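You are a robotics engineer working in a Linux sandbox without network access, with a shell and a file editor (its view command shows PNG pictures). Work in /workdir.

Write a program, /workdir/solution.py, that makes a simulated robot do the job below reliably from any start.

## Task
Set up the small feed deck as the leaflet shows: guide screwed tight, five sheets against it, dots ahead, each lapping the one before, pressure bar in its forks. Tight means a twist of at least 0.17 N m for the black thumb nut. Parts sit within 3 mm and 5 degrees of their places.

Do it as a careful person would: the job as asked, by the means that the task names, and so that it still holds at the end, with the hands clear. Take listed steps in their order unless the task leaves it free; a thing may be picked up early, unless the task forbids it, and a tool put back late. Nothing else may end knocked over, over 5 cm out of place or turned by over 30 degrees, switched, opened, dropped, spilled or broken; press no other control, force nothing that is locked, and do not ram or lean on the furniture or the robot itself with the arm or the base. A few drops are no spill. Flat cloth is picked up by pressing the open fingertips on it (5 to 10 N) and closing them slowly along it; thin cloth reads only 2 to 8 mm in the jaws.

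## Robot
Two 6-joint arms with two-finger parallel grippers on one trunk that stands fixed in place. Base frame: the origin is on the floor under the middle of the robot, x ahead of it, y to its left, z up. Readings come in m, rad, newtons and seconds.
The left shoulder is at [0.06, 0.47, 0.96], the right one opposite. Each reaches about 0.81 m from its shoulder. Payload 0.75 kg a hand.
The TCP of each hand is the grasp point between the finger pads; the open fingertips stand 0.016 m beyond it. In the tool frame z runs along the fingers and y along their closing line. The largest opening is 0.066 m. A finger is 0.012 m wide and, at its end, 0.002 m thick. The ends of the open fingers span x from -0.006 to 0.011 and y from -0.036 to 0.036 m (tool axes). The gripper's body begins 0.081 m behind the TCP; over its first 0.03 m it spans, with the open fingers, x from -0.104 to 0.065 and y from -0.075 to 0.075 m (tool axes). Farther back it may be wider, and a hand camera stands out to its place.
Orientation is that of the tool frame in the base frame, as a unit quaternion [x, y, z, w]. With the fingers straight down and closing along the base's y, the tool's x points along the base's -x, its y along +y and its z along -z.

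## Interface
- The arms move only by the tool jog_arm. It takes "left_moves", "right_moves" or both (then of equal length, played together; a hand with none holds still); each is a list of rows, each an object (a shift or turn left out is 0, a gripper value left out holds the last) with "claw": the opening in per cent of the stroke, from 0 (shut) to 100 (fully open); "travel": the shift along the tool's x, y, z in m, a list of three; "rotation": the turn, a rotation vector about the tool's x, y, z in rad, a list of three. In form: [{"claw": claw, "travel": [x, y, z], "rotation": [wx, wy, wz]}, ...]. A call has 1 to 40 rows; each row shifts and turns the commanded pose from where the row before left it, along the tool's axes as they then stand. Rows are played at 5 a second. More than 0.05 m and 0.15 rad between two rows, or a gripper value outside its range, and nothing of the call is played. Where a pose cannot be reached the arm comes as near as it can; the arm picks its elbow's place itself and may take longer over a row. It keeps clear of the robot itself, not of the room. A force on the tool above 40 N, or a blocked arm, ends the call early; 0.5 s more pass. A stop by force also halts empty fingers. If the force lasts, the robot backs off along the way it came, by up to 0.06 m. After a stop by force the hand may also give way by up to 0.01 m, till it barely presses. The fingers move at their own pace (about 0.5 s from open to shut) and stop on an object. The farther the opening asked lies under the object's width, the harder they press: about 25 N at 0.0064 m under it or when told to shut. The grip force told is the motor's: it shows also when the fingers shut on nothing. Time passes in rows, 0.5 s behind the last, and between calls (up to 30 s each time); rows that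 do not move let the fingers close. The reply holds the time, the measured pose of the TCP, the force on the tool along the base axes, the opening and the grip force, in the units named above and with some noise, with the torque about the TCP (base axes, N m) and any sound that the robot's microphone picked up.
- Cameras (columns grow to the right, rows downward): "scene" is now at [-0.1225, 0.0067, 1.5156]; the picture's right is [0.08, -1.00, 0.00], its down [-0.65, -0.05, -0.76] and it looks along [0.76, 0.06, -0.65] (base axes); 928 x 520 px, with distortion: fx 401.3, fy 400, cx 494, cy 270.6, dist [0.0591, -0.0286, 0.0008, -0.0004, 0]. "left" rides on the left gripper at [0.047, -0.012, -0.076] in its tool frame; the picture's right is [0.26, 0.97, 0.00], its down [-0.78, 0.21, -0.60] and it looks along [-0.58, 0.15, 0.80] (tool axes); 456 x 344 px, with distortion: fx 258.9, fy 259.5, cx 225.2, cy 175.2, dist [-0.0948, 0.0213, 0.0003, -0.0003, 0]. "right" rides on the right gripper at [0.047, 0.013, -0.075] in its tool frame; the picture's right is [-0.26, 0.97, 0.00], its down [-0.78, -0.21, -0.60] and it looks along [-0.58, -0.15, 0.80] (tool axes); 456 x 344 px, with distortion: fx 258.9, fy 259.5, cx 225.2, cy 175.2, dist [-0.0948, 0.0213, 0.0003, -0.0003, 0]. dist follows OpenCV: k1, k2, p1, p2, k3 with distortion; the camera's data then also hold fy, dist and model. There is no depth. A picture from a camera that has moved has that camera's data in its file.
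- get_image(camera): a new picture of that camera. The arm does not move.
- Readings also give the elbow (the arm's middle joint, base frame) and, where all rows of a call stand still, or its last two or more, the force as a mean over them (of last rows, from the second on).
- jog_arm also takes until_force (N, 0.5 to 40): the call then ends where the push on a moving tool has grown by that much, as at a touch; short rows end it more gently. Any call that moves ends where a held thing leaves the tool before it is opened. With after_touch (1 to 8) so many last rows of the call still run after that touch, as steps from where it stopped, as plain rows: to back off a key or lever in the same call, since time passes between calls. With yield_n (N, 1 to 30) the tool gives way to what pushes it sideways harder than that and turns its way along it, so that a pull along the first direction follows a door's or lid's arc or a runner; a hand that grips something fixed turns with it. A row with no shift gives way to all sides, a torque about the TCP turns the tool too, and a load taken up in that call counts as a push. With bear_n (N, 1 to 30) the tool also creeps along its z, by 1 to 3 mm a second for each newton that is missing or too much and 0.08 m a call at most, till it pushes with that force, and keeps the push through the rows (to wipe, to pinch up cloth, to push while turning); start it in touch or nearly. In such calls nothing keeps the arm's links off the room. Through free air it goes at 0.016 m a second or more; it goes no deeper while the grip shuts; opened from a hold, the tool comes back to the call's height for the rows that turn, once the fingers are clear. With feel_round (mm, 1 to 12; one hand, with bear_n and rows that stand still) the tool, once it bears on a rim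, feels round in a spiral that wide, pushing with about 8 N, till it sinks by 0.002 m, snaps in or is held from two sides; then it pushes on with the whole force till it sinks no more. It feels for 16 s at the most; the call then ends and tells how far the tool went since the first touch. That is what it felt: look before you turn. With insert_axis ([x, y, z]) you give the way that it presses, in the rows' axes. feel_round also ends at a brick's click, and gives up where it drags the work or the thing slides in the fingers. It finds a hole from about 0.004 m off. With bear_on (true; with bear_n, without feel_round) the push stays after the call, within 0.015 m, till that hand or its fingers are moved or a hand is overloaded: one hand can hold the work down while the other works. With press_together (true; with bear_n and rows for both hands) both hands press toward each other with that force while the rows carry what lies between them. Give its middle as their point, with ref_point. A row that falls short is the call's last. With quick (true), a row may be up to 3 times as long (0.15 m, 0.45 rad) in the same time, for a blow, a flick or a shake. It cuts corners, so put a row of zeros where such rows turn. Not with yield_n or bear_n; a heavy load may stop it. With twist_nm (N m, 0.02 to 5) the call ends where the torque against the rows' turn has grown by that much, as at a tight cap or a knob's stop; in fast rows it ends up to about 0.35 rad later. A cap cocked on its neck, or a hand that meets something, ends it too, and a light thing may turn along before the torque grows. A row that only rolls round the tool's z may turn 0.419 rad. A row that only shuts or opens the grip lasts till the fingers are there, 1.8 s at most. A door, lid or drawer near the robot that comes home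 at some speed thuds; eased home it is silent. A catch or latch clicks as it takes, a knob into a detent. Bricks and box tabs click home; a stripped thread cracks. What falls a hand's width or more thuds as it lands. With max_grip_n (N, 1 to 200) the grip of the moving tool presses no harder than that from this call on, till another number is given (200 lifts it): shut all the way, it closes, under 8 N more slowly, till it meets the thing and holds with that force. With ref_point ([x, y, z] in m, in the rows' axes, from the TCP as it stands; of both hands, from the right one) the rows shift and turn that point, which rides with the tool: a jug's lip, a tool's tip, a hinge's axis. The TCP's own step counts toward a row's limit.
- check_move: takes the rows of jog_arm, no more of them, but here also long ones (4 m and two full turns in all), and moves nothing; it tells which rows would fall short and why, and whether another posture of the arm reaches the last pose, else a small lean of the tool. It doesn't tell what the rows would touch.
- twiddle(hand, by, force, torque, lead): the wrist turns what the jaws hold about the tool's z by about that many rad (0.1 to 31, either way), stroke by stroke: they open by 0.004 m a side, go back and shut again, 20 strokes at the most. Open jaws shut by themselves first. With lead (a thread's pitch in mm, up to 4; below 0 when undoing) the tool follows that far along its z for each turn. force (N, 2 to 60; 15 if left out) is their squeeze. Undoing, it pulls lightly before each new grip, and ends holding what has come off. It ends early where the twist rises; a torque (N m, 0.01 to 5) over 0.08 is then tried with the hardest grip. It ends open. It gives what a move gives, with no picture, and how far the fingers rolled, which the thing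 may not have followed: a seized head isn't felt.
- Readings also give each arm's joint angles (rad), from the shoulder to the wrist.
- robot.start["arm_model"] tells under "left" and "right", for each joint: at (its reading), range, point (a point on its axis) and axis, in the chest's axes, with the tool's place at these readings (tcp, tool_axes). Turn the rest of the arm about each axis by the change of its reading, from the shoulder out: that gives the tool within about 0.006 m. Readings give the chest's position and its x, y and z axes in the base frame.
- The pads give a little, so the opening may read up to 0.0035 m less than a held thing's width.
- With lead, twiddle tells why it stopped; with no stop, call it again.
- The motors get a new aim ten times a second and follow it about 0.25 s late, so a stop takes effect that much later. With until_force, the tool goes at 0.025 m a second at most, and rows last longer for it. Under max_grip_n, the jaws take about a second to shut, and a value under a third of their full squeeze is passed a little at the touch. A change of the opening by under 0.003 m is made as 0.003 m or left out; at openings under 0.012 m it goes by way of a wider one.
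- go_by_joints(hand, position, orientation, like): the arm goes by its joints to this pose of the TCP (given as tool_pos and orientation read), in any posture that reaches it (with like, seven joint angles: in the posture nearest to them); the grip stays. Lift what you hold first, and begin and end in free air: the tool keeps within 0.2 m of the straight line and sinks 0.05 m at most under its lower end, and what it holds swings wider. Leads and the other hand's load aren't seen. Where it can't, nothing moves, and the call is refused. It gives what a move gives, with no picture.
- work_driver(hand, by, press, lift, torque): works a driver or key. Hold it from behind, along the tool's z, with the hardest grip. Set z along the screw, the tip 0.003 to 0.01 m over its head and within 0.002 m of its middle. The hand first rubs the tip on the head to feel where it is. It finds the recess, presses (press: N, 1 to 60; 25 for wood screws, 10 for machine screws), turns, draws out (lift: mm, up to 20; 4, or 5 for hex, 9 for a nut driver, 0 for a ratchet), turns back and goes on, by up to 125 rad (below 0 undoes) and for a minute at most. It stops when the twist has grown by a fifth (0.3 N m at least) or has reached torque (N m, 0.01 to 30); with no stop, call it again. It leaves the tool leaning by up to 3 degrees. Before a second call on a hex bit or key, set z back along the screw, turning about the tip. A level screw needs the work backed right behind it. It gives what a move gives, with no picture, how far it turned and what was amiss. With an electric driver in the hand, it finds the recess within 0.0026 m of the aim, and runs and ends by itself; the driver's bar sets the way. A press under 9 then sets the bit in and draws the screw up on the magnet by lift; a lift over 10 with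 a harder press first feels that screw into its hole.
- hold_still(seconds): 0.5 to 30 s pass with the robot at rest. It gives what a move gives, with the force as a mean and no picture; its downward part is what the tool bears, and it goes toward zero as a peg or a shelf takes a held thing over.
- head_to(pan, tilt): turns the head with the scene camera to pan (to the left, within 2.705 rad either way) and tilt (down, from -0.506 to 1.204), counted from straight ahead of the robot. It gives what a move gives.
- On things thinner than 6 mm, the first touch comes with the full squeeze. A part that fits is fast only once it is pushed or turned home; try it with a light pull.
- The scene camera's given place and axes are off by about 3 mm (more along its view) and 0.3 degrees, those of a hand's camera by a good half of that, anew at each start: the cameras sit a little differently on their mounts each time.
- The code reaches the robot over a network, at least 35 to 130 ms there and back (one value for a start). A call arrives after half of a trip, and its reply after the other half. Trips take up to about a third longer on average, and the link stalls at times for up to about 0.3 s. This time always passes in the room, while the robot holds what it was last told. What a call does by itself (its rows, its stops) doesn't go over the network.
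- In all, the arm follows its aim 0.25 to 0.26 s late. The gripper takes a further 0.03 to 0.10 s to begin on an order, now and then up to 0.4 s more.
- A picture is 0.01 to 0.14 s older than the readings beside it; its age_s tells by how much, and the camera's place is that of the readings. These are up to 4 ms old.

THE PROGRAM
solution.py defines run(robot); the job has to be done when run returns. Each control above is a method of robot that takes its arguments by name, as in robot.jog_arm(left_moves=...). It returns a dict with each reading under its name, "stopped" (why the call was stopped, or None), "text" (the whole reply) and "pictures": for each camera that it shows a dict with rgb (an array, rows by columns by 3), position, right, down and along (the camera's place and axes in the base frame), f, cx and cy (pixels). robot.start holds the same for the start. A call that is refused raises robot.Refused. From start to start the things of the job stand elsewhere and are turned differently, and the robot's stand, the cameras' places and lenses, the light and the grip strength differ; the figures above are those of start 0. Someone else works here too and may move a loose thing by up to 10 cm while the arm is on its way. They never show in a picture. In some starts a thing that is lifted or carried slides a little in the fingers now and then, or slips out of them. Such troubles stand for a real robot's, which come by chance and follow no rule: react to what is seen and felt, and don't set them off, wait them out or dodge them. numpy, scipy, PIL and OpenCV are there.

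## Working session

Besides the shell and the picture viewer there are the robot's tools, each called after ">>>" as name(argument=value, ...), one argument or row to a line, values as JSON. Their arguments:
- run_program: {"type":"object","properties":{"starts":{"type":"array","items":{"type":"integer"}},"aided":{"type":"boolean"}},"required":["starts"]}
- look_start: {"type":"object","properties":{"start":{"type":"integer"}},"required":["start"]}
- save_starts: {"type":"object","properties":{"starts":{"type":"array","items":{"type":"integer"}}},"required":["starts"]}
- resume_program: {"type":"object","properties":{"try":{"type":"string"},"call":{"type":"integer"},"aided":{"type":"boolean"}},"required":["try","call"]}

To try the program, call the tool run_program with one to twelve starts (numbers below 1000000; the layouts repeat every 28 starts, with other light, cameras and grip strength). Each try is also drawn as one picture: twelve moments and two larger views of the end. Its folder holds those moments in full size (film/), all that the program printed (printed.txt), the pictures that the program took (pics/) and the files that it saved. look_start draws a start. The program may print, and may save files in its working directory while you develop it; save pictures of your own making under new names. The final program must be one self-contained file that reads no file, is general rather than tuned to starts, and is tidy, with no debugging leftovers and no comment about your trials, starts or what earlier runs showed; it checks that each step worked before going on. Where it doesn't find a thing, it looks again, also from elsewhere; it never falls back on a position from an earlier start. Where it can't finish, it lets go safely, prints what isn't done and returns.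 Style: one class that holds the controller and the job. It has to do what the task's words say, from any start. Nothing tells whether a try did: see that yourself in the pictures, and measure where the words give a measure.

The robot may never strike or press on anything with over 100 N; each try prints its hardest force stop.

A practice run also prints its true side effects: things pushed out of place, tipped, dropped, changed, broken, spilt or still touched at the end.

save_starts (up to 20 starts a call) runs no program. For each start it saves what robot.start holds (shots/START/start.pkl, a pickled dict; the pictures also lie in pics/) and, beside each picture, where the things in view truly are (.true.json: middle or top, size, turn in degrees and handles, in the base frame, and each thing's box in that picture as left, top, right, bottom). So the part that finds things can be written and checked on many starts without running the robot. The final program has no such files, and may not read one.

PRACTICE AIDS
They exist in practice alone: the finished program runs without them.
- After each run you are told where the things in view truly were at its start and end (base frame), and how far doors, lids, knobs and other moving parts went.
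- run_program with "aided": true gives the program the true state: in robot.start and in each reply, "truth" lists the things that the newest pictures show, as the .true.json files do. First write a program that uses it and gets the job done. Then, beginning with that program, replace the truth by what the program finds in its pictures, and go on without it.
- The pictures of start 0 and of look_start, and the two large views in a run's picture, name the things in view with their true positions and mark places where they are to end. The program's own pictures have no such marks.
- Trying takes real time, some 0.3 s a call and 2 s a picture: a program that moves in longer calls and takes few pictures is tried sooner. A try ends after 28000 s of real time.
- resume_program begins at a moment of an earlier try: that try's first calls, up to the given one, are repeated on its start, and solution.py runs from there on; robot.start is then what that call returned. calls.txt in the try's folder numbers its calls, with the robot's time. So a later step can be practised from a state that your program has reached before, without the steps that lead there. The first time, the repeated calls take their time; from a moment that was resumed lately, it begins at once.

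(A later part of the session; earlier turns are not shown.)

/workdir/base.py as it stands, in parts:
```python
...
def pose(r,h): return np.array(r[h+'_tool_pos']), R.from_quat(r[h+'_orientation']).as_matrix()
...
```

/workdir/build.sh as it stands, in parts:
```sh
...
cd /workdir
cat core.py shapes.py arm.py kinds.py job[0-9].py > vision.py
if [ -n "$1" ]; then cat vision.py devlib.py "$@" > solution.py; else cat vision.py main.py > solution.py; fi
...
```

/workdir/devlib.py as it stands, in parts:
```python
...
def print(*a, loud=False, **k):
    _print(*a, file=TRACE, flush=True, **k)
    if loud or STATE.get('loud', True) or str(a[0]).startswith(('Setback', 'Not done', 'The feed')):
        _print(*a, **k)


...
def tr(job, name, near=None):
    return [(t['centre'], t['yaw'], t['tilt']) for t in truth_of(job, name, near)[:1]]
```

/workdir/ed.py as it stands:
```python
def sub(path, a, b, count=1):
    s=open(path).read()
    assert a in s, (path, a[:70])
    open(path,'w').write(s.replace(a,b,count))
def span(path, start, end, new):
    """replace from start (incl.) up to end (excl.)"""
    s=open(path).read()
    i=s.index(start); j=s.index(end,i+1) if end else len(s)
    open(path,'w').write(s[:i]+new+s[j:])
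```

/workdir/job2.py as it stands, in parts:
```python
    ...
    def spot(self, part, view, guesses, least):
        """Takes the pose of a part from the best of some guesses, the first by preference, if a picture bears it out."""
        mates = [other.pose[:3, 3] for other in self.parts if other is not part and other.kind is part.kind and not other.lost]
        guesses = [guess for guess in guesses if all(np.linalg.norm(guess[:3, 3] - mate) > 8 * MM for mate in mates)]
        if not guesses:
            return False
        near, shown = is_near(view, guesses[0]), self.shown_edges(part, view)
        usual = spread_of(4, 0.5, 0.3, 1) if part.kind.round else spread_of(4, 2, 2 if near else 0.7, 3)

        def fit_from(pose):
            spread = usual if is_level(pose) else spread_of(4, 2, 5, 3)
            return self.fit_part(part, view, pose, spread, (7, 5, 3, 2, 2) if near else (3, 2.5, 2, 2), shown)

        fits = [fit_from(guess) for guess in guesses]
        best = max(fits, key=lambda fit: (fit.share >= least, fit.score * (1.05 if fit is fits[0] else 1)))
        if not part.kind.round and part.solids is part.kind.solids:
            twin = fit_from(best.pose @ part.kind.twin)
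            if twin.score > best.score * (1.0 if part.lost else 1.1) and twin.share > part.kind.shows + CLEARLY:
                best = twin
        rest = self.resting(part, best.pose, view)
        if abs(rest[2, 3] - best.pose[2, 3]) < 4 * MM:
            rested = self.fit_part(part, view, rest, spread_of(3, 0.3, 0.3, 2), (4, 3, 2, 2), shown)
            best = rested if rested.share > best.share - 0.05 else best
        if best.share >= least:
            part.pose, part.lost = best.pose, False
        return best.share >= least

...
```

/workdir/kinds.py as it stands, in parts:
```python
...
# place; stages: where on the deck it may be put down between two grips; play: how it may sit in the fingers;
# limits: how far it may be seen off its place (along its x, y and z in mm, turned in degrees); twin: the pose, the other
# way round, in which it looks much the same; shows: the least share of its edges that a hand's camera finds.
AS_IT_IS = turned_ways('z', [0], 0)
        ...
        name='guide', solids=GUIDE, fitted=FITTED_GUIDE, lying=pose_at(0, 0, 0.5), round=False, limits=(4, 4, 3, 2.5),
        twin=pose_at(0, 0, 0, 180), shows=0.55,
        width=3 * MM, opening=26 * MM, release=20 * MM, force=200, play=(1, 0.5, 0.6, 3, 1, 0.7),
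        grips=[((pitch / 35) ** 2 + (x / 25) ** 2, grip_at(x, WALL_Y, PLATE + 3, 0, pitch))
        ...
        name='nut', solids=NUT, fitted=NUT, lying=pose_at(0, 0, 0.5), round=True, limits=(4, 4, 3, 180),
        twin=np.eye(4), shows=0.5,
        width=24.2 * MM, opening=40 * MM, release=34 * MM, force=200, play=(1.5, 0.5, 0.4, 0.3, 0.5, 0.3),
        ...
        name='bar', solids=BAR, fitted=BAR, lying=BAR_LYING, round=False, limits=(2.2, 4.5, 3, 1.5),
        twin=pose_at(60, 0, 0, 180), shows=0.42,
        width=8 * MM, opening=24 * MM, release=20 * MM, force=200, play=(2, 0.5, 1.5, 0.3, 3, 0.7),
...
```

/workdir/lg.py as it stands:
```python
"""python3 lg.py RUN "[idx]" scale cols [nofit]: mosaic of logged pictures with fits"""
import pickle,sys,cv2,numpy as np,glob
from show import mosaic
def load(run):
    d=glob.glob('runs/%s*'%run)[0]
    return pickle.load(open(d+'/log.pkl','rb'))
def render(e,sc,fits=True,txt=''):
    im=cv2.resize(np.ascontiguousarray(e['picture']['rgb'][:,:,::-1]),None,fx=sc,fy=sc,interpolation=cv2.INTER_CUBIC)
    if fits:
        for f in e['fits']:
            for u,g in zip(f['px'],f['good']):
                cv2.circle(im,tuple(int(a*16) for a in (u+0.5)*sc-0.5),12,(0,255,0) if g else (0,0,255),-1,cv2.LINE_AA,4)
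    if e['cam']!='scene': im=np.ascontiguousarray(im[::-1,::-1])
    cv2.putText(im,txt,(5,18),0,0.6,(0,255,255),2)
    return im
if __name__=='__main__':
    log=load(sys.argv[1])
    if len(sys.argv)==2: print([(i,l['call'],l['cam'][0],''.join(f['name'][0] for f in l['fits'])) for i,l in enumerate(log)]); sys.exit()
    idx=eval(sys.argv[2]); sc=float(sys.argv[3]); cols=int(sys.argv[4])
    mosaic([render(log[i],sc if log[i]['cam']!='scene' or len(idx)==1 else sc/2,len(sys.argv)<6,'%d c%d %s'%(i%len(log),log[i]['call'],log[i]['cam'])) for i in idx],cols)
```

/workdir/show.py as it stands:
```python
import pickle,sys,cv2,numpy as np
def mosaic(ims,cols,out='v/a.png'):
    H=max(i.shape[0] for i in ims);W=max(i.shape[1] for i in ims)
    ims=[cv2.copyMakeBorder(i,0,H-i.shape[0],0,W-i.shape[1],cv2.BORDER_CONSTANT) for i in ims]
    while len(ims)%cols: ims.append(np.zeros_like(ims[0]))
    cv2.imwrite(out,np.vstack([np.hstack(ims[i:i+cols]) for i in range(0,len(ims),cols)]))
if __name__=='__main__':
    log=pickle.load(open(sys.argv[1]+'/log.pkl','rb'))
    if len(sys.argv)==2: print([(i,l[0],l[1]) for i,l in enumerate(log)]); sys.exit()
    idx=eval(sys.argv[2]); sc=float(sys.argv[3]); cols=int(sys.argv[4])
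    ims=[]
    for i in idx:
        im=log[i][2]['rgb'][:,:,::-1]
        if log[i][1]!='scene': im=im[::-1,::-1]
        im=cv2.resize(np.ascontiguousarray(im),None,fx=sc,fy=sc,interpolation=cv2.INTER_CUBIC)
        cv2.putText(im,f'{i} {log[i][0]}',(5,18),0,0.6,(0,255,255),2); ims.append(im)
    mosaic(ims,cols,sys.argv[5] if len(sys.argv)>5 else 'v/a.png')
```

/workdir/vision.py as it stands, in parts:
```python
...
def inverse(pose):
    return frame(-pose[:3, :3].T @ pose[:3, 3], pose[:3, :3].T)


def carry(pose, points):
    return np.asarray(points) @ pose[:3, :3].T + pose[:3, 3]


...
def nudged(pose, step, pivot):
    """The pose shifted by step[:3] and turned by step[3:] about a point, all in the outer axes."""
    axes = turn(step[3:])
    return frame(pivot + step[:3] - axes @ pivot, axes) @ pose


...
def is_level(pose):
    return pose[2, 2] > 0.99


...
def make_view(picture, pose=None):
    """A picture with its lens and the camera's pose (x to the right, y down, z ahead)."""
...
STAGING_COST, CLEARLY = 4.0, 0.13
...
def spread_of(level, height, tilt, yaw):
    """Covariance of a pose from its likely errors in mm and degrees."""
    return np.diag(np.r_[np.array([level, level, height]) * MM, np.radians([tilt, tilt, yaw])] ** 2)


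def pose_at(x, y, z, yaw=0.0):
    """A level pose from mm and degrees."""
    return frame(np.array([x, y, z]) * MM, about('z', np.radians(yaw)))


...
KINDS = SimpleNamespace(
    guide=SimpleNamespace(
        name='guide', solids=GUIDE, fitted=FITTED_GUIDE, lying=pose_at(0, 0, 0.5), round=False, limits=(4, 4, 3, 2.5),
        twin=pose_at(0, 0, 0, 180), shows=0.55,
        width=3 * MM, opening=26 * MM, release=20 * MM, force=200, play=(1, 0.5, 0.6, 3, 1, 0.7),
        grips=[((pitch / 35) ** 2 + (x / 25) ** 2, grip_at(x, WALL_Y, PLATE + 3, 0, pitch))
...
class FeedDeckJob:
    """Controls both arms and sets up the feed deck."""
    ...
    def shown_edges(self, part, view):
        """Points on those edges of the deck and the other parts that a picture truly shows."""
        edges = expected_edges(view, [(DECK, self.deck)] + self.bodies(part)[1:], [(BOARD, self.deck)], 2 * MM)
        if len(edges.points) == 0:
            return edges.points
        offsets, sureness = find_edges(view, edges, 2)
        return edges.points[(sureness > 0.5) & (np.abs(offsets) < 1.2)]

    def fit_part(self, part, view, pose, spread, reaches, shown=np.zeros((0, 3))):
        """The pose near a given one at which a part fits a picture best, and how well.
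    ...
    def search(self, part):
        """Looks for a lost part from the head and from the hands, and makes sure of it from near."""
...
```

View /workdir/runs/047_start106/film.png

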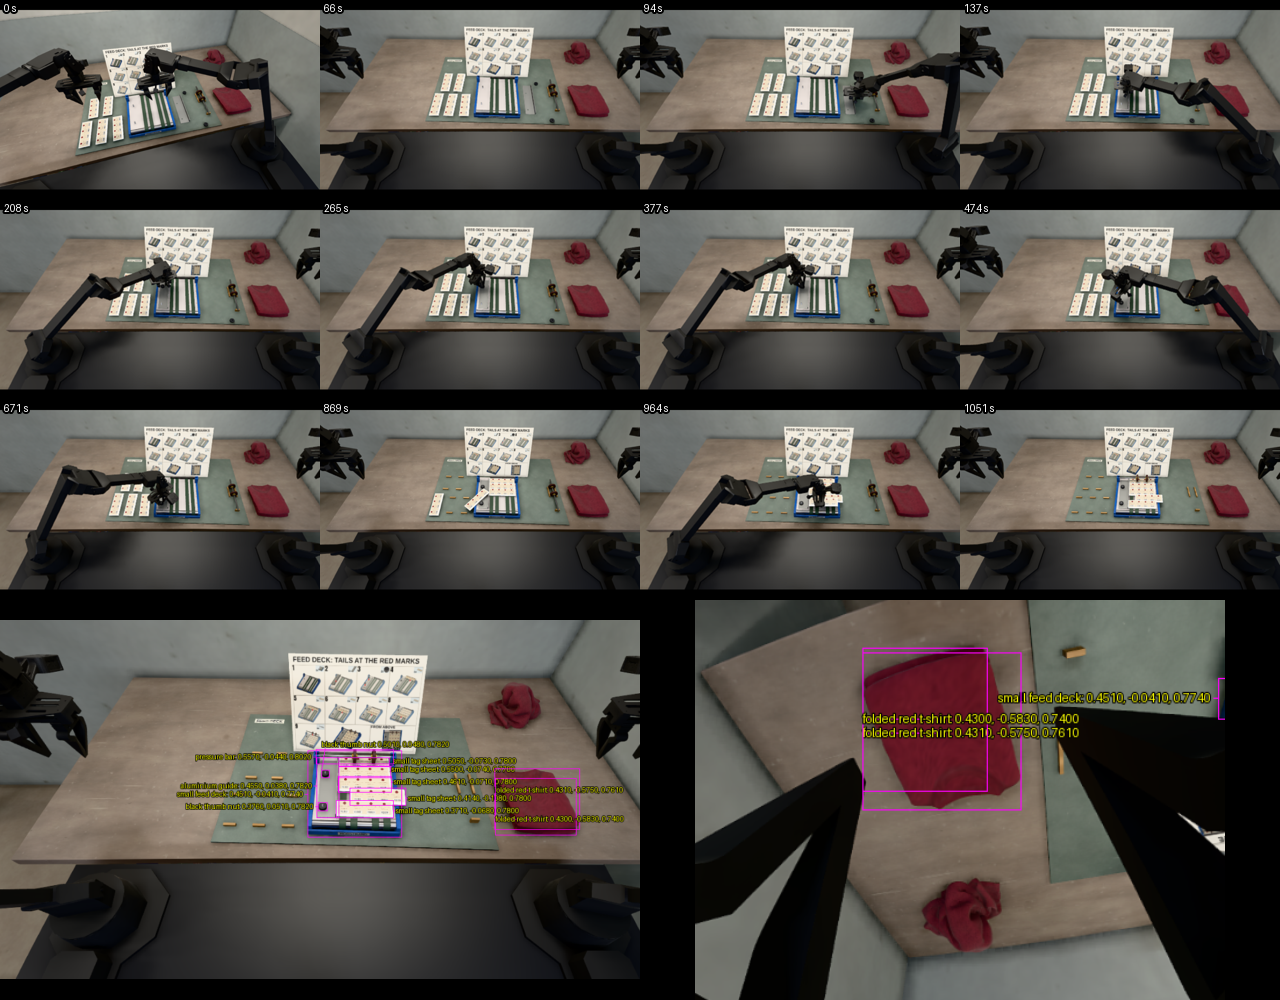

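```bash
cd /workdir && cat > al.py <<'EOF'
import sys,glob,pickle
from dbg import *
def job_at(d,call):
    cks=sorted([pickle.load(open(f,'rb')) for f in glob.glob(d+'/ck_*.pkl')],key=lambda c:c[0])
    c=[c for c in cks if c[0]<=call]
    job=FeedDeckJob.__new__(FeedDeckJob); vars(job).update(c[-1][1])
    for p in job.parts:
        fitted=p.kind.name=='guide' and p.solids[1].stuff=='any'
        p.kind=getattr(KINDS,p.kind.name); p.solids=p.kind.fitted if fitted else p.kind.solids
    return job
def view_of(e,name):
    f=[f for f in e['fits'] if f['name']==name][-1]
    v=make_view(e['picture'],f['pose']); v.hidden=f['hidden']
    return v,nudged(f['fitted'][0],f['step'],f['pivot'])
if __name__=='__main__':
    d='runs/047_start106'; L=pickle.load(open(d+'/log.pkl','rb'))
    for i,e in enumerate(L):
        if e['call'] in (384,386,416,418,426,428,497,499,422,424,456,495,491) and any(f['name']=='SHEET' for f in e['fits']):
            job=job_at(d,e['call']); v,pose=view_of(e,'SHEET')
            part=min([p for p in job.parts if p.kind.name=='sheet'],key=lambda p:np.linalg.norm(p.pose[:3,3]-pose[:3,3]))
            if 380<e['call']<419 or e['call'] in (426,428): part=min([p for p in job.parts if p.kind.name=='sheet'],key=lambda p:np.linalg.norm(carry(inverse(job.deck),p.pose[:3,3])[:2]-[-.064,.274]))
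            shown=job.shown_edges(part,v); out=[]
            for dx in (0,38,-38):
                f=job.fit_part(part,v,pose@pose_at(dx,0,0),spread_of(4,2,2 if is_level(pose) else 5,3),(7,5,3,2,2),shown)
                out.append('%d: %.2f %4.0f'%(dx,f.share,f.score))
            print(i,e['call'],e['cam'],carry(inverse(job.deck),pose[:3,3])*1000,*out,sep=' | ')
EOF
python3 al.py; python3 lg.py 047_start106 | tr -d "'" | cut -c700-1800
```

```text
53 | 384 | left | [-71.41 140.97  32.62] | 0: 0.65  278 | 38: 0.94  435 | -38: 0.44  139
54 | 386 | left | [-70.93 139.88  33.07] | 0: 0.66  273 | 38: 0.93  413 | -38: 0.63  191
59 | 416 | right | [-33.86 -30.42  42.8 ] | 0: 0.53  114 | 38: 0.80  276 | -38: 0.43   81
60 | 418 | right | [-34.01 -30.31  42.8 ] | 0: 0.65  158 | 38: 1.00  364 | -38: 0.41   63
62 | 422 | right | [ 54.29 -30.37  45.98] | 0: 0.60  155 | 38: 0.33   34 | -38: 0.51  124
63 | 424 | right | [ 10.64 -30.36  46.21] | 0: 0.55  135 | 38: 0.33   18 | -38: 0.57  150
64 | 426 | right | [-33.98 -30.39  42.9 ] | 0: 0.52  111 | 38: 0.80  279 | -38: 0.43   75
65 | 428 | right | [-34.02 -30.42  42.93] | 0: 0.00    0 | 38: 0.84  144 | -38: 0.38   41
71 | 456 | right | [-79.06 -29.38  42.97] | 0: 0.85  262 | 38: 0.51  131 | -38: 0.69  220
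78 | 491 | right | [105.73 -32.64  41.92] | 0: 0.41   52 | 38: 0.40   34 | -38: 0.25    1
80 | 495 | right | [ 10.88 -30.34  45.89] | 0: 0.49   90 | 38: 0.38   54 | -38: 0.51  112
81 | 497 | right | [-34.66 -30.41  46.22] | 0: 0.42   70 | 38: 0.92  223 | -38: 0.32   16
82 | 499 | right | [-34.5  -30.85  46.32] | 0: 0.20  -82 | 38: 0.92  296 | -38: 0.13 -110
(37, 312, l, S), (38, 314, l, S), (39, 319, l, DSS), (40, 325, l, DSS), (41, 335, r, DSSSS), (42, 338, l, DSSSS), (43, 341, l, S), (44, 343, l, S), (45, 348, l, DSS), (46, 353, l, DSS), (47, 361, r, DSSSS), (48, 364, l, DSSSS), (49, 366, l, S), (50, 368, l, S), (51, 380, s, DDDD), (52, 382, s, SSSSSSSSSS), (53, 384, l, DSSSS), (54, 386, l, DSSSS), (55, 389, l, S), (56, 391, l, S), (57, 396, l, DSS), (58, 401, l, DSS), (59, 416, r, DSSSS), (60, 418, r, DSSSS), (61, 420, r, DSSSS), (62, 422, r, DSSSS), (63, 424, r, DSSSS), (64, 426, r, DSSSS), (65, 428, r, DSSSS), (66, 431, l, DSSSS), (67, 433, l, S), (68, 435, l, S), (69, 440, l, DSS), (70, 447, l, DSS), (71, 456, r, DSSSS), (72, 458, r, DBBBB), (73, 460, r, B), (74, 462, r, B), (75, 468, r, DBB), (76, 473, r, DBB), (77, 489, r, DBBB), (78, 491, r, DSSS), (79, 493, r, DSSSS), (80, 495, r, DSSSS), (81, 497, r, DSSSS), (82, 499, r, DSSSS), (83, 501, r, DSSSS), (84, 503, r, DBBB), (85, 506, s, )]
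```

```bash
cd /workdir && python3 - <<'EOF'
from ed import sub, span
sub('job2.py', """        if not part.kind.round and part.solids is part.kind.solids:
            twin = fit_from(best.pose @ part.kind.twin)
            if twin.score > best.score * (1.0 if part.lost else 1.1) and twin.share > part.kind.shows + CLEARLY:
                best = twin
""", """        for _ in range(3 if part.kind.twins and part.solids is part.kind.solids else 0):
            twin = max((fit_from(best.pose @ twin) for twin in part.kind.twins), key=lambda fit: fit.score)
            if twin.score <= best.score * (1.0 if part.lost else 1.1) or twin.share < part.kind.shows + CLEARLY:
                break
            best = twin
""")
sub('kinds.py', "        twin=pose_at(0, 0, 0, 180), shows=0.55,\n        width=3", "        twins=[pose_at(0, 0, 0, 180)], shows=0.55,\n        width=3")
sub('kinds.py', "twin=np.eye(4), ", "twins=[], ")
sub('kinds.py', "        twin=pose_at(0, 0, 0, 180), shows=0.55,\n", "        twins=[pose_at(0, 0, 0, 180), pose_at(38, 0, 0), pose_at(-38, 0, 0)], shows=0.55,\n")
sub('kinds.py', "twin=pose_at(60, 0, 0, 180), ", "twins=[pose_at(60, 0, 0, 180), pose_at(60, 0, 0), pose_at(-60, 0, 0)], ")
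sub('kinds.py', """twin: the pose, the other
# way round, in which it looks much the same;""", """twins: other poses
# in which it looks much the same;""")
EOF
cat > tr.sh <<'EOF'
#!/bin/sh
# tr.sh RUN from to [filter]: condensed trace between two patterns
grep -v "steer \| pic \|settle\|travel \$\|let_go\|free_hands\|push_sheet False" runs/$1/trace.txt | awk "/$2/{f=1} f{print} /$3/{if(f)exit}" | sed 's/  */ /g' | cut -c1-${4:-150}
EOF
chmod +x tr.sh; ./tr.sh 047_start100 "#### step 11" "checkpoint 13" | head -90
```

```text
#### step 11 the pressure bar in its forks
 [454-454] lies_at False bar [ 88.11 -350.56 21.5 -0. -0.06 -5.6 ]
 [454-454] plan right cost 6.7 staged True grip [ 32.73 0. 8.32 0. 170. 0. ] end [ -40. -290. 22. 0. -2.52 -0. ]
 [457-457] recognise True bar [ 85.88 -350.34 21.32 -0.01 -0.17 -4.81]
 [454-465] pick 
 [466-467] check_hold None held [ -37.63 -285.87 55.74 0.08 -3.13 -0.02] w 7.0 F [6.7, 4.0, -4.7]
 [467-475] lower True held [ -40. -289.51 22.37 0.09 -2.49 0.05] w 7.0 F [-7.2, -3.5, 0.3]
 [477-477] plan right cost 2.6 staged False grip [ 29.46 0. 7.47 -0. -152. -0. ] end [107.3 -0. 66. 31.3 -31.3 -85.99]
 [479-479] recognise True bar [ 21.2 -272.89 21.04 0.17 0. -179.66]
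 [477-479] pick 
 [479-479] plan right cost 2.5 staged False grip [ 26.54 -0. 9.11 -177.27 0. 31.26] end [107.3 -0. 66. 37.5 -37.5 -84.22]
 [481-481] recognise True bar [ 21.81 -272.94 21.61 1.09 0. -179.57]
 [479-489] pick 
 [490-491] check_hold None held [103.3 -3.77 90.9 36.43 -37.17 -83.88] w 7.2 F [-3.1, -5.2, 0.4]
 [491-495] lower True held [106.41 0.19 85.69 38.12 -37.19 -84.21] w 7.2 F [-6.7, -9.4, 0.6]
 [495-496] check_hold None held [106.29 -0.24 85.13 37.94 -37.12 -83.85] w 7.2 F [-6.7, -9.4, 0.6]
 [496-500] lower True held [107.53 -0.18 80.09 37.64 -37.63 -83.81] w 7.2 F [-4.2, -5.4, 3.0]
 [500-505] lower True held [109.6 -0.57 70.41 37.91 -37.66 -84.23] w 7.2 F [-5.1, -8.2, 4.9]
 [514-514] recognise True bar [101.11 -56.2 72.69 -4.81 4.05 99.65]
 [512-514] lies_at False bar [101.11 -56.2 72.69 -4.81 4.05 99.65]
Setback: the bar does not lie at its place.
 [517-517] lies_at False bar [101.11 -56.2 72.69 -4.81 4.05 99.65]
 [517-517] plan right cost 9.1 staged True grip [-28.3 0. 7.75 177.27 -0. 31.26] end [ -40. -290. 22. 0. -2.52 -0. ]
 [519-519] recognise True bar [102.48 -55.68 68.26 -6.55 5.64 98.38]
 [517-528] pick 
 [530-531] check_hold None held [ -32.84 -285.84 59.91 0.87 8.71 -0.84] w 7.0 F [1.1, 0.8, 2.6]
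 [532-539] lower True held [ -40.01 -288.89 23.31 0.37 -2.23 0.31] w 7.0 F [-0.8, -0.5, 3.5]
 [541-541] plan right cost 2.6 staged False grip [ 29.46 0. 7.47 -0. -152. -0. ] end [107.3 -0. 66. 31.3 -31.3 -85.99]
 [543-543] recognise True bar [ -40.95 -289.57 21.28 0. 0.25 -1.93]
 [541-552] pick 
 [553-554] check_hold None held [105.97 1.77 92.19 29.76 -31.48 -86.06] w 7.2 F [-3.6, -4.4, 0.2]
 [554-558] lower True held [105.91 -0.77 80.15 30.77 -31.4 -86.1 ] w 7.2 F [7.1, 5.6, -3.0]
 [558-559] check_hold None held [106.98 -1.03 79.9 30.79 -31.45 -86.24] w 7.2 F [7.1, 5.6, -3.0]
 [559-563] lower True held [107.2 -0.32 78.87 31.18 -30.85 -86.54] w 7.2 F [-7.1, -7.7, 0.2]
 [563-567] lower True held [107.45 -0.47 68.38 31.5 -31.59 -85.65] w 7.2 F [-4.7, -5.2, 0.6]
 [571-571] recognise True bar [109.05 0.76 66.53 0.53 0.54 -89.08]
 [569-571] lies_at True bar [109.05 0.76 66.53 0.53 0.54 -89.08]
 [573-573] recognise True sheet [ 99.67 -29.44 41.45 0.3 0.18 -89.86]
 [571-573] lies_at True sheet [ 99.67 -29.44 41.45 0.3 0.18 -89.86]
 [575-575] recognise True sheet [ 49.83 -30.12 42.83 3.8 -4.11 -88.15]
 [577-577] recognise True sheet [ 49.96 -29.76 42.82 3.69 -3.98 -88.26]
 [573-577] lies_at False sheet [ 49.89 -29.94 42.82 3.74 -4.05 -88.2 ]
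 [577-577] plan inf
 [577-577] put_aside raised no hand can take the bar to its place
Setback: no hand can take the bar to its place.
 [582-582] recognise True sheet [ 50.04 -29.74 42.86 2.81 -2.84 -88.04]
 [584-584] recognise True sheet [ 50.07 -30.12 43.02 3.6 -3.62 -87.95]
 [580-584] lies_at False sheet [ 50.06 -29.93 42.94 3.2 -3.23 -88. ]
 [589-589] recognise False bar [144.94 -0.84 35.45 -0.52 -0.5 -92.17]
 [591-591] recognise True bar [145.03 -11.24 41.8 -0.37 -0.4 -84.87]
 [584-591] search None bar [145.03 -11.24 41.8 -0.37 -0.4 -84.87]
 [591-591] plan inf
 [584-591] put_aside raised no hand can take the bar to its place
Setback: no hand can take the bar to its place.
 [596-596] recognise True sheet [ 50.29 -29.84 42.79 2.74 -2.78 -88.12]
 [598-598] recognise True sheet [ 49.86 -29.75 42.52 4.03 -3.85 -87.94]
 [594-598] lies_at False sheet [ 50.07 -29.8 42.66 3.38 -3.32 -88.03]
 [603-603] recognise False bar [160.27 -0.91 21.57 -0.08 -0.08 -91.58]
 [605-605] recognise True bar [151.21 -7.06 20.78 -2.07 -1.85 -96.45]
 [598-605] search None bar [151.21 -7.06 20.78 -2.07 -1.85 -96.45]
 [605-605] plan inf
 [598-605] put_aside raised no hand can take the bar to its place
Setback: no hand can take the bar to its place.
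 [610-610] recognise True sheet [ 50.11 -29.78 42.68 2.73 -2.91 -88.06]
 [612-612] recognise True sheet [ 49.99 -29.97 42.79 3.54 -3.62 -87.95]
 [608-612] lies_at False sheet [ 50.05 -29.88 42.74 3.13 -3.26 -88. ]
 [612-612] plan left cost 8.3 staged False grip [ 2. 0. 17.5 0. 180. 0. ] end [-64.18 357.97 10.9 0.07 -0.2 0.9 ]
 [614-614] recognise True sheet [-80.77 -29.75 42.87 2.45 -2.77 -89.89]
 [612-626] pick 
 [627-628] check_hold None held [-62.82 360.87 47.23 0.24 -3.65 1.14] w 53.5 F [0.4, 0.0, 0.6]
 [628-635] lower True held [-64.36 357.76 11.57 0.09 -0.19 1.05] w 53.5 F [-3.5, 0.5, 1.9]
 [612-637] put_aside 
 [637-637] plan left cost 8.5 staged False grip [ -0.12 0. 19.02 0. 168. 0. ] end [-64.22 274.18 11.05 0.03 -0.18 -1.07]
 [639-639] recognise True sheet [-36.62 -29.6 42.88 2.32 -2.69 -89.63]
 [637-652] pick 
 [653-654] check_hold None held [-63.11 276.48 46.65 -0.45 -5.14 -0.78] w 53.5 F [0.9, -0.1, 1.6]
 [654-662] lower True held [-63.31 274.27 12.37 -0.01 -0.59 -1.07] w 53.5 F [-4.1, 1.9, 1.1]
 [637-664] put_aside 
 [664-664] plan left cost 9.1 staged False grip [ -1.89 0. 19.71 0. 158. 0. ] end [115.84 332. 10.82 0.05 -0.11 0.98]
 [666-666] recognise True sheet [ 9.5 -29.43 42.83 2.68 -2.84 -89.61]
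 [664-677] pick 
 [678-679] check_hold None held [117.85 337.14 46.28 0.04 -1. 0.99] w 53.3 F [0.6, 0.8, 1.7]
 [679-687] lower True held [115.61 331.97 10.54 0. -0.2 0.93] w 53.3 F [-2.4, 1.6, 2.2]
 [664-689] put_aside 
 [689-706] push_sheet True sheet [ 50.05 -29.88 42.74 3.13 -3.26 -88. ]
 [708-708] recognise True sheet [ 56.16 -29.97 42.95 2.89 -2.84 -87.57]
 [706-708] lies_at True sheet [ 56.16 -29.97 42.95 2.89 -2.84 -87.57]
 [708-708] lies_at False sheet [115.85 332. 8.82 0.05 -0.11 0.98]
 [708-708] plan left cost 0.7 staged False grip [ -1.89 0. 15.71 0. 158. 0. ] end [ 9.9 -29.8 47.03 6.53 -6.53 -89.83]
 [710-710] recognise True sheet [115.82 332.15 8.81 0.02 -0.06 1.01]
```

```bash
cd /workdir && grep -B7 "\[591-591\] recognise\|\[605-605\] recognise\|\[479-479\] recognise" runs/047_start100/trace.txt | grep -v steer | sed 's/  */ /g' | cut -c1-130; echo; python3 - <<'EOF'
import glob,re,collections,numpy as np
S=collections.defaultdict(list)
for d in glob.glob('runs/047*')+glob.glob('runs/043*'):
    L=open(d+'/trace.txt').read().split('\n'); cur=[]
    for l in L:
        m=re.search(r'pic (\d+) (\w+) fit (\w+) share ([\d.]+) n (\d+)',l)
        if m and m[3]!='DECK': cur.append(float(m[4]))
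        elif m: cur=[]
        m=re.search(r'recognise True (\w+) \[(.*?)\]',l)
        if m and cur:
            p=[float(x) for x in m[2].split()]
            S[m[1],'deck' if abs(p[1])<130 else 'board'].append(max(cur)); cur=[]
for k,v in sorted(S.items()): print(k,len(v),np.percentile(v,[0,5,25,50,75]).round(2), sorted(v)[:8])
EOF
```

```text
 [477-478] travel 
 pic 81 right fit DECK share 0.00 n 0 step [0. 0. 0. 0. 0. 0.]
 pic 81 right fit BAR share 0.12 n 54 step [ 0.3 0.8 3.7 -0.3 4.5 2.4]
 pic 81 right fit BAR share 0.56 n 244 step [ 0.5 3.1 -0.4 -0. 3.4 -1.3]
 pic 81 right fit BAR share 0.63 n 305 step [ 0.2 2.2 -0.1 0. -0.7 1.7]
 pic 81 right fit BAR share 0.63 n 300 step [ 0.2 0. -0.5 0. -0.1 -0. ]
 [479-479] recognise True bar [ 21.2 -272.89 21.04 0.17 0. -179.66]
--
 [589-589] recognise False bar [144.94 -0.84 35.45 -0.52 -0.5 -92.17]
 [589-590] travel 
 pic 107 left fit DECK share 0.84 n 250 step [-0.1 -0.1 0.1 -0. 0. -0.1]
 pic 107 left fit BAR share 0.55 n 57 step [-8.2 -0.8 -2.1 -0.5 -0. -2.3]
 pic 107 left fit BAR share 0.59 n 128 step [ 6.8 -0.8 6.3 0.2 0. 7.3]
 pic 107 left fit BAR share 0.62 n 115 step [-11.7 3. 1.7 3.1 0.3 -1.5]
 [591-591] recognise True bar [145.03 -11.24 41.8 -0.37 -0.4 -84.87]
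--
 [603-603] recognise False bar [160.27 -0.91 21.57 -0.08 -0.08 -91.58]
 [603-604] travel 
 pic 113 left fit DECK share 0.86 n 270 step [-0. -0. 0. -0. 0. -0.1]
 pic 113 left fit BAR share 0.44 n 44 step [-5.5 -3.9 1.5 1.8 0.1 3.2]
 pic 113 left fit BAR share 0.70 n 45 step [ 1.5 0.5 -0.8 -2.4 0.2 -1.9]
 pic 113 left fit BAR share 0.39 n 20 step [ 2.6 0.6 0.9 1.2 -0.2 -1.7]
 [605-605] recognise True bar [151.21 -7.06 20.78 -2.07 -1.85 -96.45]

('bar', 'board') 29 [0.53 0.57 0.68 0.72 0.78] [0.53, 0.56, 0.59, 0.63, 0.64, 0.65, 0.67, 0.68]
('bar', 'deck') 65 [0.58 0.62 0.75 0.8  0.82] [0.58, 0.59, 0.6, 0.62, 0.64, 0.65, 0.68, 0.69]
('guide', 'board') 25 [0.81 0.88 0.96 1.   1.  ] [0.81, 0.88, 0.89, 0.95, 0.95, 0.95, 0.96, 0.97]
('guide', 'deck') 24 [0.81 0.85 0.9  0.91 0.93] [0.81, 0.84, 0.88, 0.88, 0.88, 0.89, 0.9, 0.9]
('nut', 'board') 65 [0.69 0.75 0.83 0.86 0.9 ] [0.69, 0.72, 0.74, 0.75, 0.75, 0.78, 0.78, 0.79]
('nut', 'deck') 84 [0.52 0.66 0.82 0.86 0.97] [0.52, 0.59, 0.64, 0.64, 0.66, 0.69, 0.73, 0.73]
('sheet', 'board') 114 [0.65 0.96 0.99 1.   1.  ] [0.65, 0.66, 0.95, 0.95, 0.96, 0.96, 0.96, 0.97]
('sheet', 'deck') 321 [0.59 0.76 0.82 0.97 1.  ] [0.59, 0.74, 0.74, 0.74, 0.75, 0.75, 0.75, 0.75]
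```

```bash
cd /workdir && ./tr.sh 047_start104 "#### step 2" "checkpoint 4" 170 | head -75
```

```text
#### step 2 the far nut on its stud
 [73-73] lies_at False nut [ 153.26 -227.65 -0. 0.01 0.03 0. ]
 [73-73] plan right cost 1.7 staged False grip [ -1.93 0. 21.85 0. 152. 0. ] end [47.4 90. 55. 0. 0. 45. ]
 [75-75] recognise True nut [ 154.74 -228.7 0.03 0.01 0.23 0. ]
 [73-83] pick 
 [84-85] check_hold None held [43.69 85.96 83.16 -0.99 1.05 45.27] w 23.9 F [-7.2, -9.2, 0.5]
 [86-87] check_hold None held [48.94 88.41 66.68 -0.07 0.4 44.6 ] w 23.9 F [-0.9, -2.2, 2.0]
 [87-93] lower True held [47.63 89.4 58.41 0.1 -0. 44.76] w 23.9 F [-2.1, -2.3, 2.7]
 [98-98] recognise True nut [46.76 89.71 46.12 -0.07 0.11 -0. ]
 [96-98] lies_at True nut [46.76 89.71 46.12 -0.07 0.11 -0. ]
== checkpoint 3 at call 98, t 175
#### step 3 the far nut tight
 [98-98] plan_strokes left pitch 10 from 21 to -111
 [119-120] stroke turns 0.37 0.11 [] w 23.4 miss [ 0.01 -0.17 -0.35] F [-10.5, 8.9, 0.8] T [-0.05, -0.09, 0.11]
 [123-124] stroke turns 0.73 0.11 [] w 23.8 miss [ 0.31 0.93 -1.46] F [-10.3, 8.1, 0.1] T [0.06, -0.04, 0.11]
 [126-127] stroke turns 1.10 0.1 [] w 23.6 miss [-0.53 -1.41 -0.66] F [-8.9, 7.1, -0.4] T [-0.15, -0.2, 0.1]
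 [129-130] stroke turns 1.47 0.13 [] w 23.8 miss [ 0.05 0.23 -0.3 ] F [-9.7, 8.7, 1.5] T [0.0, 0.06, 0.13]
 [134-135] stroke turns 1.84 0.07 [] w 23.8 miss [-0.33 -0.45 0.05] F [-8.7, 7.1, 1.0] T [-0.1, -0.15, 0.07]
 [137-138] stroke turns 2.20 0.09 [] w 23.6 miss [ 0.33 0.89 -0.6 ] F [-10.1, 7.2, 0.2] T [0.0, -0.23, 0.09]
 [140-141] stroke turns 2.57 0.11 [] w 23.9 miss [-0.01 0.27 -0.2 ] F [-9.5, 7.8, -0.7] T [-0.1, -0.19, 0.11]
 [143-144] stroke turns 2.94 0.1 [] w 23.4 miss [-0.01 -0.03 -0.07] F [-9.7, 6.8, 0.5] T [-0.14, -0.26, 0.1]
 [146-147] stroke turns 3.31 0.08 [] w 23.9 miss [-0.03 -0.05 -0.85] F [-9.8, 9.5, -0.7] T [-0.04, -0.22, 0.08]
 [149-150] stroke turns 3.68 0.07 [] w 23.6 miss [ 0. -0.33 -0.59] F [-9.6, 7.6, -1.1] T [-0.16, -0.19, 0.07]
 [152-153] stroke turns 4.04 0.09 [] w 23.8 miss [0.29 1.07 0.06] F [-5.3, 4.6, 1.0] T [0.13, 0.17, 0.09]
 [155-156] stroke turns 4.41 0.09 [] w 23.6 miss [-0.06 -0.31 0.43] F [-0.4, 1.3, 5.0] T [0.18, 0.06, 0.09]
 [158-159] stroke turns 4.78 0.1 [] w 23.6 miss [ 0.04 -0.01 -0.09] F [-9.0, 7.9, 1.7] T [0.1, 0.06, 0.1]
 [161-162] stroke turns 5.15 0.07 [] w 23.9 miss [-0.42 -1.43 0.23] F [5.0, -4.3, 6.9] T [0.28, 0.16, 0.07]
 [164-165] stroke turns 5.52 0.14 [] w 23.4 miss [ 0.09 -0.56 -0.26] F [-8.9, 7.3, 3.5] T [0.1, 0.02, 0.14]
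 [169-170] stroke turns 5.88 0.12 [] w 23.9 miss [0.41 0.56 1.08] F [-7.8, 5.2, 0.6] T [0.06, -0.08, 0.12]
 [173] jog_arm stopped: stopped in row 5 (left hand): the torque grew by the amount asked; the commanded pose is now the measured one
 [172-173] stroke turns 5.97 None [] w 23.6 miss [-0.76 1.06 0.91] F [-1.3, 0.3, -0.7] T [0.0, -0.1, -0.23]
 [175-176] stroke turns 6.04 0.12 [] w 23.6 miss [ 1.65 -0.59 0.49] F [8.0, -8.9, 0.5] T [0.13, 0.06, 0.12]
 [179] jog_arm stopped: stopped in row 2 (left hand): the torque grew by the amount asked; the commanded pose is now the measured one
 [178-179] stroke turns 6.05 None [] w 23.6 miss [-0.35 0.89 -1.16] F [-7.9, 9.4, -2.6] T [-0.05, 0.01, -0.33]
 [181-182] stroke turns 6.13 0.13 [] w 23.6 miss [ 2.09 0.23 -0.5 ] F [8.0, -9.6, -1.9] T [0.13, 0.06, 0.13]
 [186] jog_arm stopped: stopped in row 2 (left hand): the torque grew by the amount asked; the commanded pose is now the measured one
 [185-186] stroke turns 6.14 None [] w 23.6 miss [-1.23 0.6 -2.41] F [-8.1, 9.4, -1.7] T [-0.16, -0.05, -0.3]
 [189-190] stroke turns 6.22 0.16 [] w 23.6 miss [ 1.02 0.43 -0.35] F [9.4, -9.6, 0.3] T [0.2, 0.05, 0.16]
 [198] jog_arm stopped: stopped in row 3 (left hand): the torque grew by the amount asked; the commanded pose is now the measured one
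 [197-198] stroke turns 6.23 None [] w 23.6 miss [-0.89 0.75 -0.91] F [-7.6, 7.8, 0.0] T [-0.06, -0.01, -0.29]
 [200-201] stroke turns 6.30 0.19 [] w 23.6 miss [ 2.38 0.07 -1.17] F [9.9, -10.5, -2.2] T [0.16, 0.01, 0.19]
 [205] jog_arm stopped: stopped in row 3 (left hand): the torque grew by the amount asked; the commanded pose is now the measured one
 [204-205] stroke turns 6.32 None [] w 23.6 miss [-1.6 0.58 -3.15] F [-7.7, 8.2, -2.6] T [-0.25, -0.03, -0.33]
 [208-209] stroke turns 6.40 0.16 [] w 23.6 miss [-0.55 0.64 0.75] F [2.9, -4.9, -0.7] T [0.0, -0.1, 0.16]
 [217] jog_arm stopped: stopped in row 3 (left hand): the torque grew by the amount asked; the commanded pose is now the measured one
 [216-217] stroke turns 6.41 None [] w 23.6 miss [-0.62 0.88 -0.24] F [-7.2, 7.6, -2.7] T [-0.11, 0.03, -0.25]
 [219-220] stroke turns 6.49 0.19 [] w 23.6 miss [2.21 0.14 0.04] F [9.0, -8.9, -1.6] T [0.19, 0.04, 0.19]
 [224] jog_arm stopped: stopped in row 3 (left hand): the torque grew by the amount asked; the commanded pose is now the measured one
 [223-224] stroke turns 6.51 None [] w 23.6 miss [0.29 1.19 0.46] F [-7.7, 8.3, -4.0] T [-0.13, -0.11, -0.26]
 [226-227] stroke turns 6.58 0.18 [] w 23.6 miss [-1.03 0.98 -1.47] F [7.4, -9.6, -0.4] T [0.14, 0.03, 0.18]
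 [230] jog_arm stopped: stopped in row 3 (left hand): the torque grew by the amount asked; the commanded pose is now the measured one
 [229-230] stroke turns 6.60 None [] w 23.6 miss [-0.88 0.79 -0.24] F [-7.8, 9.7, -2.1] T [-0.12, -0.08, -0.27]
 [232-233] stroke turns 6.68 0.22 [] w 23.6 miss [ 1.48 0.32 -0.95] F [9.2, -8.7, 0.1] T [0.12, 0.03, 0.22]
 [236] jog_arm stopped: stopped in row 3 (left hand): the torque grew by the amount asked; the commanded pose is now the measured one
 [235-236] stroke turns 6.69 None [] w 23.6 miss [ 0.25 1.16 -0.25] F [-6.3, 8.2, -3.2] T [-0.12, -0.1, -0.24]
 [238-239] stroke turns 6.77 0.19 [] w 23.6 miss [ 0.66 0.47 -0.97] F [9.0, -9.3, -2.1] T [0.17, 0.02, 0.19]
 [244] jog_arm stopped: stopped in row 3 (left hand): the torque grew by the amount asked; the commanded pose is now the measured one
 [243-244] stroke turns 6.79 None [] w 23.6 miss [-0.53 1.14 -1.01] F [-6.0, 7.6, -3.2] T [-0.13, -0.04, -0.31]
 [251-252] stroke turns 6.87 0.23 [] w 23.6 miss [ 1.51 0.4 -0.37] F [10.0, -9.9, -5.1] T [0.15, 0.03, 0.23]
 [256] jog_arm stopped: stopped in row 3 (left hand): the torque grew by the amount asked; the commanded pose is now the measured one
 [255-256] stroke turns 6.88 None [] w 23.6 miss [ 0. 1.23 -0.25] F [-6.6, 7.1, -1.8] T [-0.11, 0.05, -0.24]
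 [260-261] stroke turns 6.96 0.2 [] w 23.6 miss [1.2 0.37 0.78] F [7.5, -8.5, -0.2] T [0.22, 0.01, 0.2]
 [264] jog_arm stopped: stopped in row 3 (left hand): the torque grew by the amount asked; the commanded pose is now the measured one
 [263-264] stroke turns 6.98 None [] w 23.6 miss [-0.05 1.04 -0.58] F [-6.5, 8.0, -3.3] T [-0.11, -0.03, -0.3]
 [266-267] stroke turns 7.06 0.14 [] w 23.6 miss [1.61 0.18 0. ] F [8.3, -9.0, -1.9] T [0.16, 0.09, 0.14]
 [272] jog_arm stopped: stopped in row 3 (left hand): the torque grew by the amount asked; the commanded pose is now the measured one
 [271-272] stroke turns 7.08 None [] w 23.6 miss [-0.85 0.62 -0.17] F [-9.0, 9.3, 0.0] T [-0.09, -0.05, -0.29]
 [274-275] stroke turns 7.15 0.26 [] w 23.6 miss [ 0.86 0.6 -0.42] F [9.1, -9.9, -0.6] T [0.1, 0.04, 0.26]
 [280] jog_arm stopped: stopped in row 3 (left hand): the torque grew by the amount asked; the commanded pose is now the measured one
 [279-280] stroke turns 7.17 None [] w 23.6 miss [-0.7 1.04 -1.35] F [-6.8, 7.8, -1.3] T [-0.14, -0.1, -0.26]
 [283-284] stroke turns 7.25 0.2 [] w 23.6 miss [-0.02 0.86 -1.99] F [7.9, -9.4, -0.6] T [0.17, 0.12, 0.2]
 [288] jog_arm stopped: stopped in row 3 (left hand): the torque grew by the amount asked; the commanded pose is now the measured one
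 [287-288] stroke turns 7.27 None [] w 23.6 miss [0.74 1.26 1.3 ] F [-7.9, 8.4, 0.5] T [-0.19, -0.08, -0.2]
 [290-291] stroke turns 7.35 0.19 [] w 23.6 miss [ 0.01 0.62 -1.61] F [8.8, -8.6, -0.9] T [0.22, 0.04, 0.19]
 [294] jog_arm stopped: stopped in row 3 (left hand): the torque grew by the amount asked; the commanded pose is now the measured one
```

```bash
cd /workdir && ./tr.sh 047_start104 "294-29" "checkpoint 6" 150 | grep -v "jog_arm stopped" | tail -n +1 | cut -c1-130 | awk 'NR<40 || /turns [56]\.[0-9]/' | tail -50; sed -i 's/\[0\]\*\*1000/XX/' nts.py; python3 nts.py 047
```

```text
047_start100 grip l34 r34 | l0 idle 0.09~0.01 @6.04:s 0.32 | l0 idle 0.07~0.01 @6.06:s 0.37
047_start101 grip r34 | l0 idle 0.10~0.03 @6.15:s 0.39 | l0 idle 0.12~0.03 @6.08:s 0.15 s 0.28 s 0.44
047_start102 grip r29 | r25 idle 0.09~0.02 @5.96:s 0.42 | r0 idle 0.08~0.03 @6.15:s 0.18 s s 0.29
047_start103 grip r34 | l10 idle 0.11~0.02 @6.15:s 0.3 | l0 idle 0.10~0.03 @6.81:s s 0.33
047_start104 grip r28 | l10 idle 0.10~0.02 @5.97:s s s 0.16 s 0.19 s 0.16 s 0.19 s 0.18 s 0.22 s 0.19 s 0.23 s 0.2 s s 0.26 s 0.2 s 0.19 s 0.22 s 0.23 s 0.21 s 0.17 s 0.18 s 0.23 s 0.21 s 0.18 s 0.25 s 0.2 s 0.24 s 0.41 | l0 idle 0.09~0.02 @6.14:s s 0.25 s 0.24 s 0.3
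047_start105 grip l33 r33 | l0 idle 0.07~0.02 @6.05:s 0.19 s 0.17 s 0.32 | l0 idle 0.05~0.02 @6.03:s 0.35
047_start106 grip r34 | l18 idle 0.12~0.02 @6.04:0.15 s 0.25 s 0.19 s 0.5 | l0 idle 0.14~0.03 @6.07:s 0.25 s 0.34
047_start107 grip r34 | l37 idle 0.08~0.04 @5.97:s 0.36 | l0 idle 0.08~0.02 @6.04:s 0.38
047_start108 grip r22 | l0 idle 0.09~0.02 @6.68:s 0.27 | l0 idle 0.11~0.03 @6.04:s 0.28 s 0.15 s 0.37
047_start109 grip r32 | l0 idle 0.06~0.04 @6.02:s 0.17 s 0.25 | l0 idle 0.08~0.02 @6.18:0.26 s s 0.24 s 0.3
047_start110 grip r34 | l0 idle 0.08~0.02 @6.05:s 0.19 s 0.27 | l0 idle 0.11~0.02 @6.23:s 0.26 s 0.2 s 0.3
047_start111 grip r28 | r31 idle 0.08~0.03 @6.04:s s 0.21 s 0.34 | l0 idle 0.10~0.02 @6.24:s 0.16 s 0.18 s s 0.18 s 0.2 s 0.22 s 0.34
```

```bash
cd /workdir && awk '/\[172-173\] stroke/{f=1} f{print} /\[189-190\] stroke/{if(f)exit}' runs/047_start104/trace.txt | sed 's/  */ /g' | cut -c1-170; grep "stroke turns" runs/047_start104/trace.txt | sed -n '60,75p' | sed 's/  */ /g' | cut -c1-150; grep -n "Setback" -A12 runs/047_start104/trace.txt | grep "plan_strokes"
```

```text
 [172-173] stroke turns 5.97 None [] w 23.6 miss [-0.76 1.06 0.91] F [-1.3, 0.3, -0.7] T [0.0, -0.1, -0.23]
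 steer 174 want [1,0,3,-1,-10,2] miss [2,0,-3,-8,12,15] lead [0,0,0,0,0,0] way [0,0,1,0,-1,0] reach 574
 [174-174] settle True [-0.53 1.44 0.77 0.53 0.03 0.72]
 steer 176 want [-28,-35,73,94,-81,-556] miss [0,0,-1,-4,-6,10] lead [0,0,3,4,-9,-6] way [-1,-1,1,1,-1,-1] reach 567
 [175-176] stroke turns 6.04 0.12 [] w 23.6 miss [ 1.65 -0.59 0.49] F [8.0, -8.9, 0.5] T [0.13, 0.06, 0.12]
 steer 177 want [45,117,-232,-137,231,1062] miss [-1,11,-17,2,8,5] lead [0,0,3,4,-9,-6] way [1,1,-1,-1,1,1] reach 589
 [177-177] settle True [ 0.94 -0.55 -1.18 -0.09 0.1 0.45]
 [179] jog_arm stopped: stopped in row 2 (left hand): the torque grew by the amount asked; the commanded pose is now the measured one
 steer 179 want [-107,-7,9,340,-2,-2494] miss [108,-16,37,-340,-34,2454] lead [1,-9,4,2,-11,-10] way [-1,1,-1,1,1,-1] reach 587
 [178-179] stroke turns 6.05 None [] w 23.6 miss [-0.35 0.89 -1.16] F [-7.9, 9.4, -2.6] T [-0.05, 0.01, -0.33]
 steer 180 want [-1,5,-15,6,10,-4] miss [1,21,-42,1,34,16] lead [0,0,0,0,0,0] way [-1,1,-1,1,1,0] reach 588
 [180-180] settle True [-0.23 -0.42 -0.36 0.45 0.45 1.15]
 steer 182 want [-16,-97,193,46,-180,-509] miss [-2,3,-3,-3,-4,14] lead [-1,-17,21,0,-23,-6] way [-1,-1,1,1,-1,-1] reach 572
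 [181-182] stroke turns 6.13 0.13 [] w 23.6 miss [ 2.09 0.23 -0.5 ] F [8.0, -9.6, -1.9] T [0.13, 0.06, 0.13]
 steer 183 want [20,81,-164,-49,161,515] miss [-3,-8,2,-2,-7,8] lead [-1,-17,21,0,-23,-6] way [1,1,-1,-1,1,1] reach 588
 steer 184 want [3,3,7,0,0,-8] miss [1,8,-11,-3,5,-2] lead [1,-11,19,1,-17,-12] way [1,1,1,0,0,-1] reach 586
 [183-184] settle True [ 0.45 -0.17 -1.44 0.14 -0.19 -0.25]
 [186] jog_arm stopped: stopped in row 2 (left hand): the torque grew by the amount asked; the commanded pose is now the measured one
 steer 186 want [-108,-10,12,337,-5,-2475] miss [106,-7,22,-329,-21,2420] lead [1,-17,28,1,-18,-10] way [-1,1,-1,1,1,-1] reach 588
 [185-186] stroke turns 6.14 None [] w 23.6 miss [-1.23 0.6 -2.41] F [-8.1, 9.4, -1.7] T [-0.16, -0.05, -0.3]
 steer 187 want [0,-10,12,-3,-13,3] miss [1,11,-7,-4,9,17] lead [0,0,0,0,0,0] way [0,-1,1,-1,-1,0] reach 586
 steer 188 want [0,-4,-7,3,3,-10] miss [0,6,-7,-5,4,9] lead [0,-9,6,3,-7,-7] way [0,-1,-1,1,1,-1] reach 588
 [187-188] settle True [ 0.66 0.75 -1.66 0.45 0.03 0.95]
 steer 190 want [-18,-84,165,56,-157,-517] miss [-2,-1,3,0,-6,8] lead [0,-14,11,6,-11,-14] way [-1,-1,1,1,-1,-1] reach 572
 [189-190] stroke turns 6.22 0.16 [] w 23.6 miss [ 1.02 0.43 -0.35] F [9.4, -9.6, 0.3] T [0.2, 0.05, 0.16]
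 [353-354] stroke turns 8.06 0.21 [] w 23.6 miss [0.11 0.73 0.14] F [9.7, -9.6, 0.1] T [0.1, 0.04, 0.21]
 [372-373] stroke turns 8.09 None [] w 23.6 miss [0.68 1.1 0.64] F [-6.8, 6.5, 0.1] T [-0.1, -0.06, -0.22]
 [377-378] stroke turns 8.17 0.18 [] w 23.6 miss [-0.71 1.07 -0.59] F [3.8, -4.8, -0.2] T [0.02, -0.13, 0.18]
 [386-387] stroke turns 8.20 None [] w 23.6 miss [-0.47 0.95 -0.26] F [-6.1, 6.6, -2.2] T [-0.12, -0.05, -0.23]
 [390-391] stroke turns 8.27 0.25 [] w 23.6 miss [-0.43 0.78 -1.42] F [8.4, -9.5, -0.4] T [0.12, 0.04, 0.25]
 [393-394] stroke turns 8.30 None [] w 23.6 miss [-1.24 0.7 -1.35] F [-6.8, 7.9, -3.4] T [-0.11, -0.11, -0.27]
 [396-397] stroke turns 8.38 0.2 [] w 23.6 miss [ 0.14 0.8 -0.49] F [7.2, -8.8, -0.1] T [0.05, 0.01, 0.2]
 [399-400] stroke turns 8.41 None [] w 23.6 miss [-0.15 1.01 -0.05] F [-6.3, 6.6, -3.9] T [-0.09, -0.04, -0.24]
 [402-403] stroke turns 8.49 0.24 [] w 23.6 miss [ 1.14 0.51 -1.34] F [8.9, -9.6, -2.2] T [0.22, 0.02, 0.24]
 [406-407] stroke turns 8.53 None [] w 23.6 miss [ 0.08 1.21 -1.35] F [-7.1, 7.3, -3.1] T [-0.07, -0.09, -0.04]
 [409-410] stroke turns 8.60 0.41 [] w 23.4 miss [ 0.92 0.24 -1.24] F [9.0, -10.2, -0.4] T [0.18, -0.01, 0.41]
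 [466-467] stroke turns 0.68 0.12 [] w 23.2 miss [ 0.42 -0.11 -1.85] F [-5.6, 6.6, -1.3] T [-0.2, -0.08, 0.12]
 [470-471] stroke turns 1.36 0.1 [] w 23.2 miss [ 0.03 -0.11 -0.48] F [-5.1, 4.7, -11.7] T [-0.08, -0.13, 0.1]
 [474-475] stroke turns 2.05 0.06 [] w 23.2 miss [ 0.59 -0.23 -0.78] F [-4.4, 3.3, 1.1] T [0.07, -0.05, 0.06]
 [477-478] stroke turns 2.73 0.07 [] w 23.8 miss [-0.44 -0.05 -0.67] F [-5.3, 5.1, -0.6] T [-0.15, -0.1, 0.07]
 [480-481] stroke turns 3.42 0.09 [] w 23.2 miss [ 2.31 -0.26 -1.1 ] F [-3.5, 2.8, -1.2] T [-0.15, -0.02, 0.09]
576-  [361-361] plan_strokes left pitch 10 from 21 to -111
```

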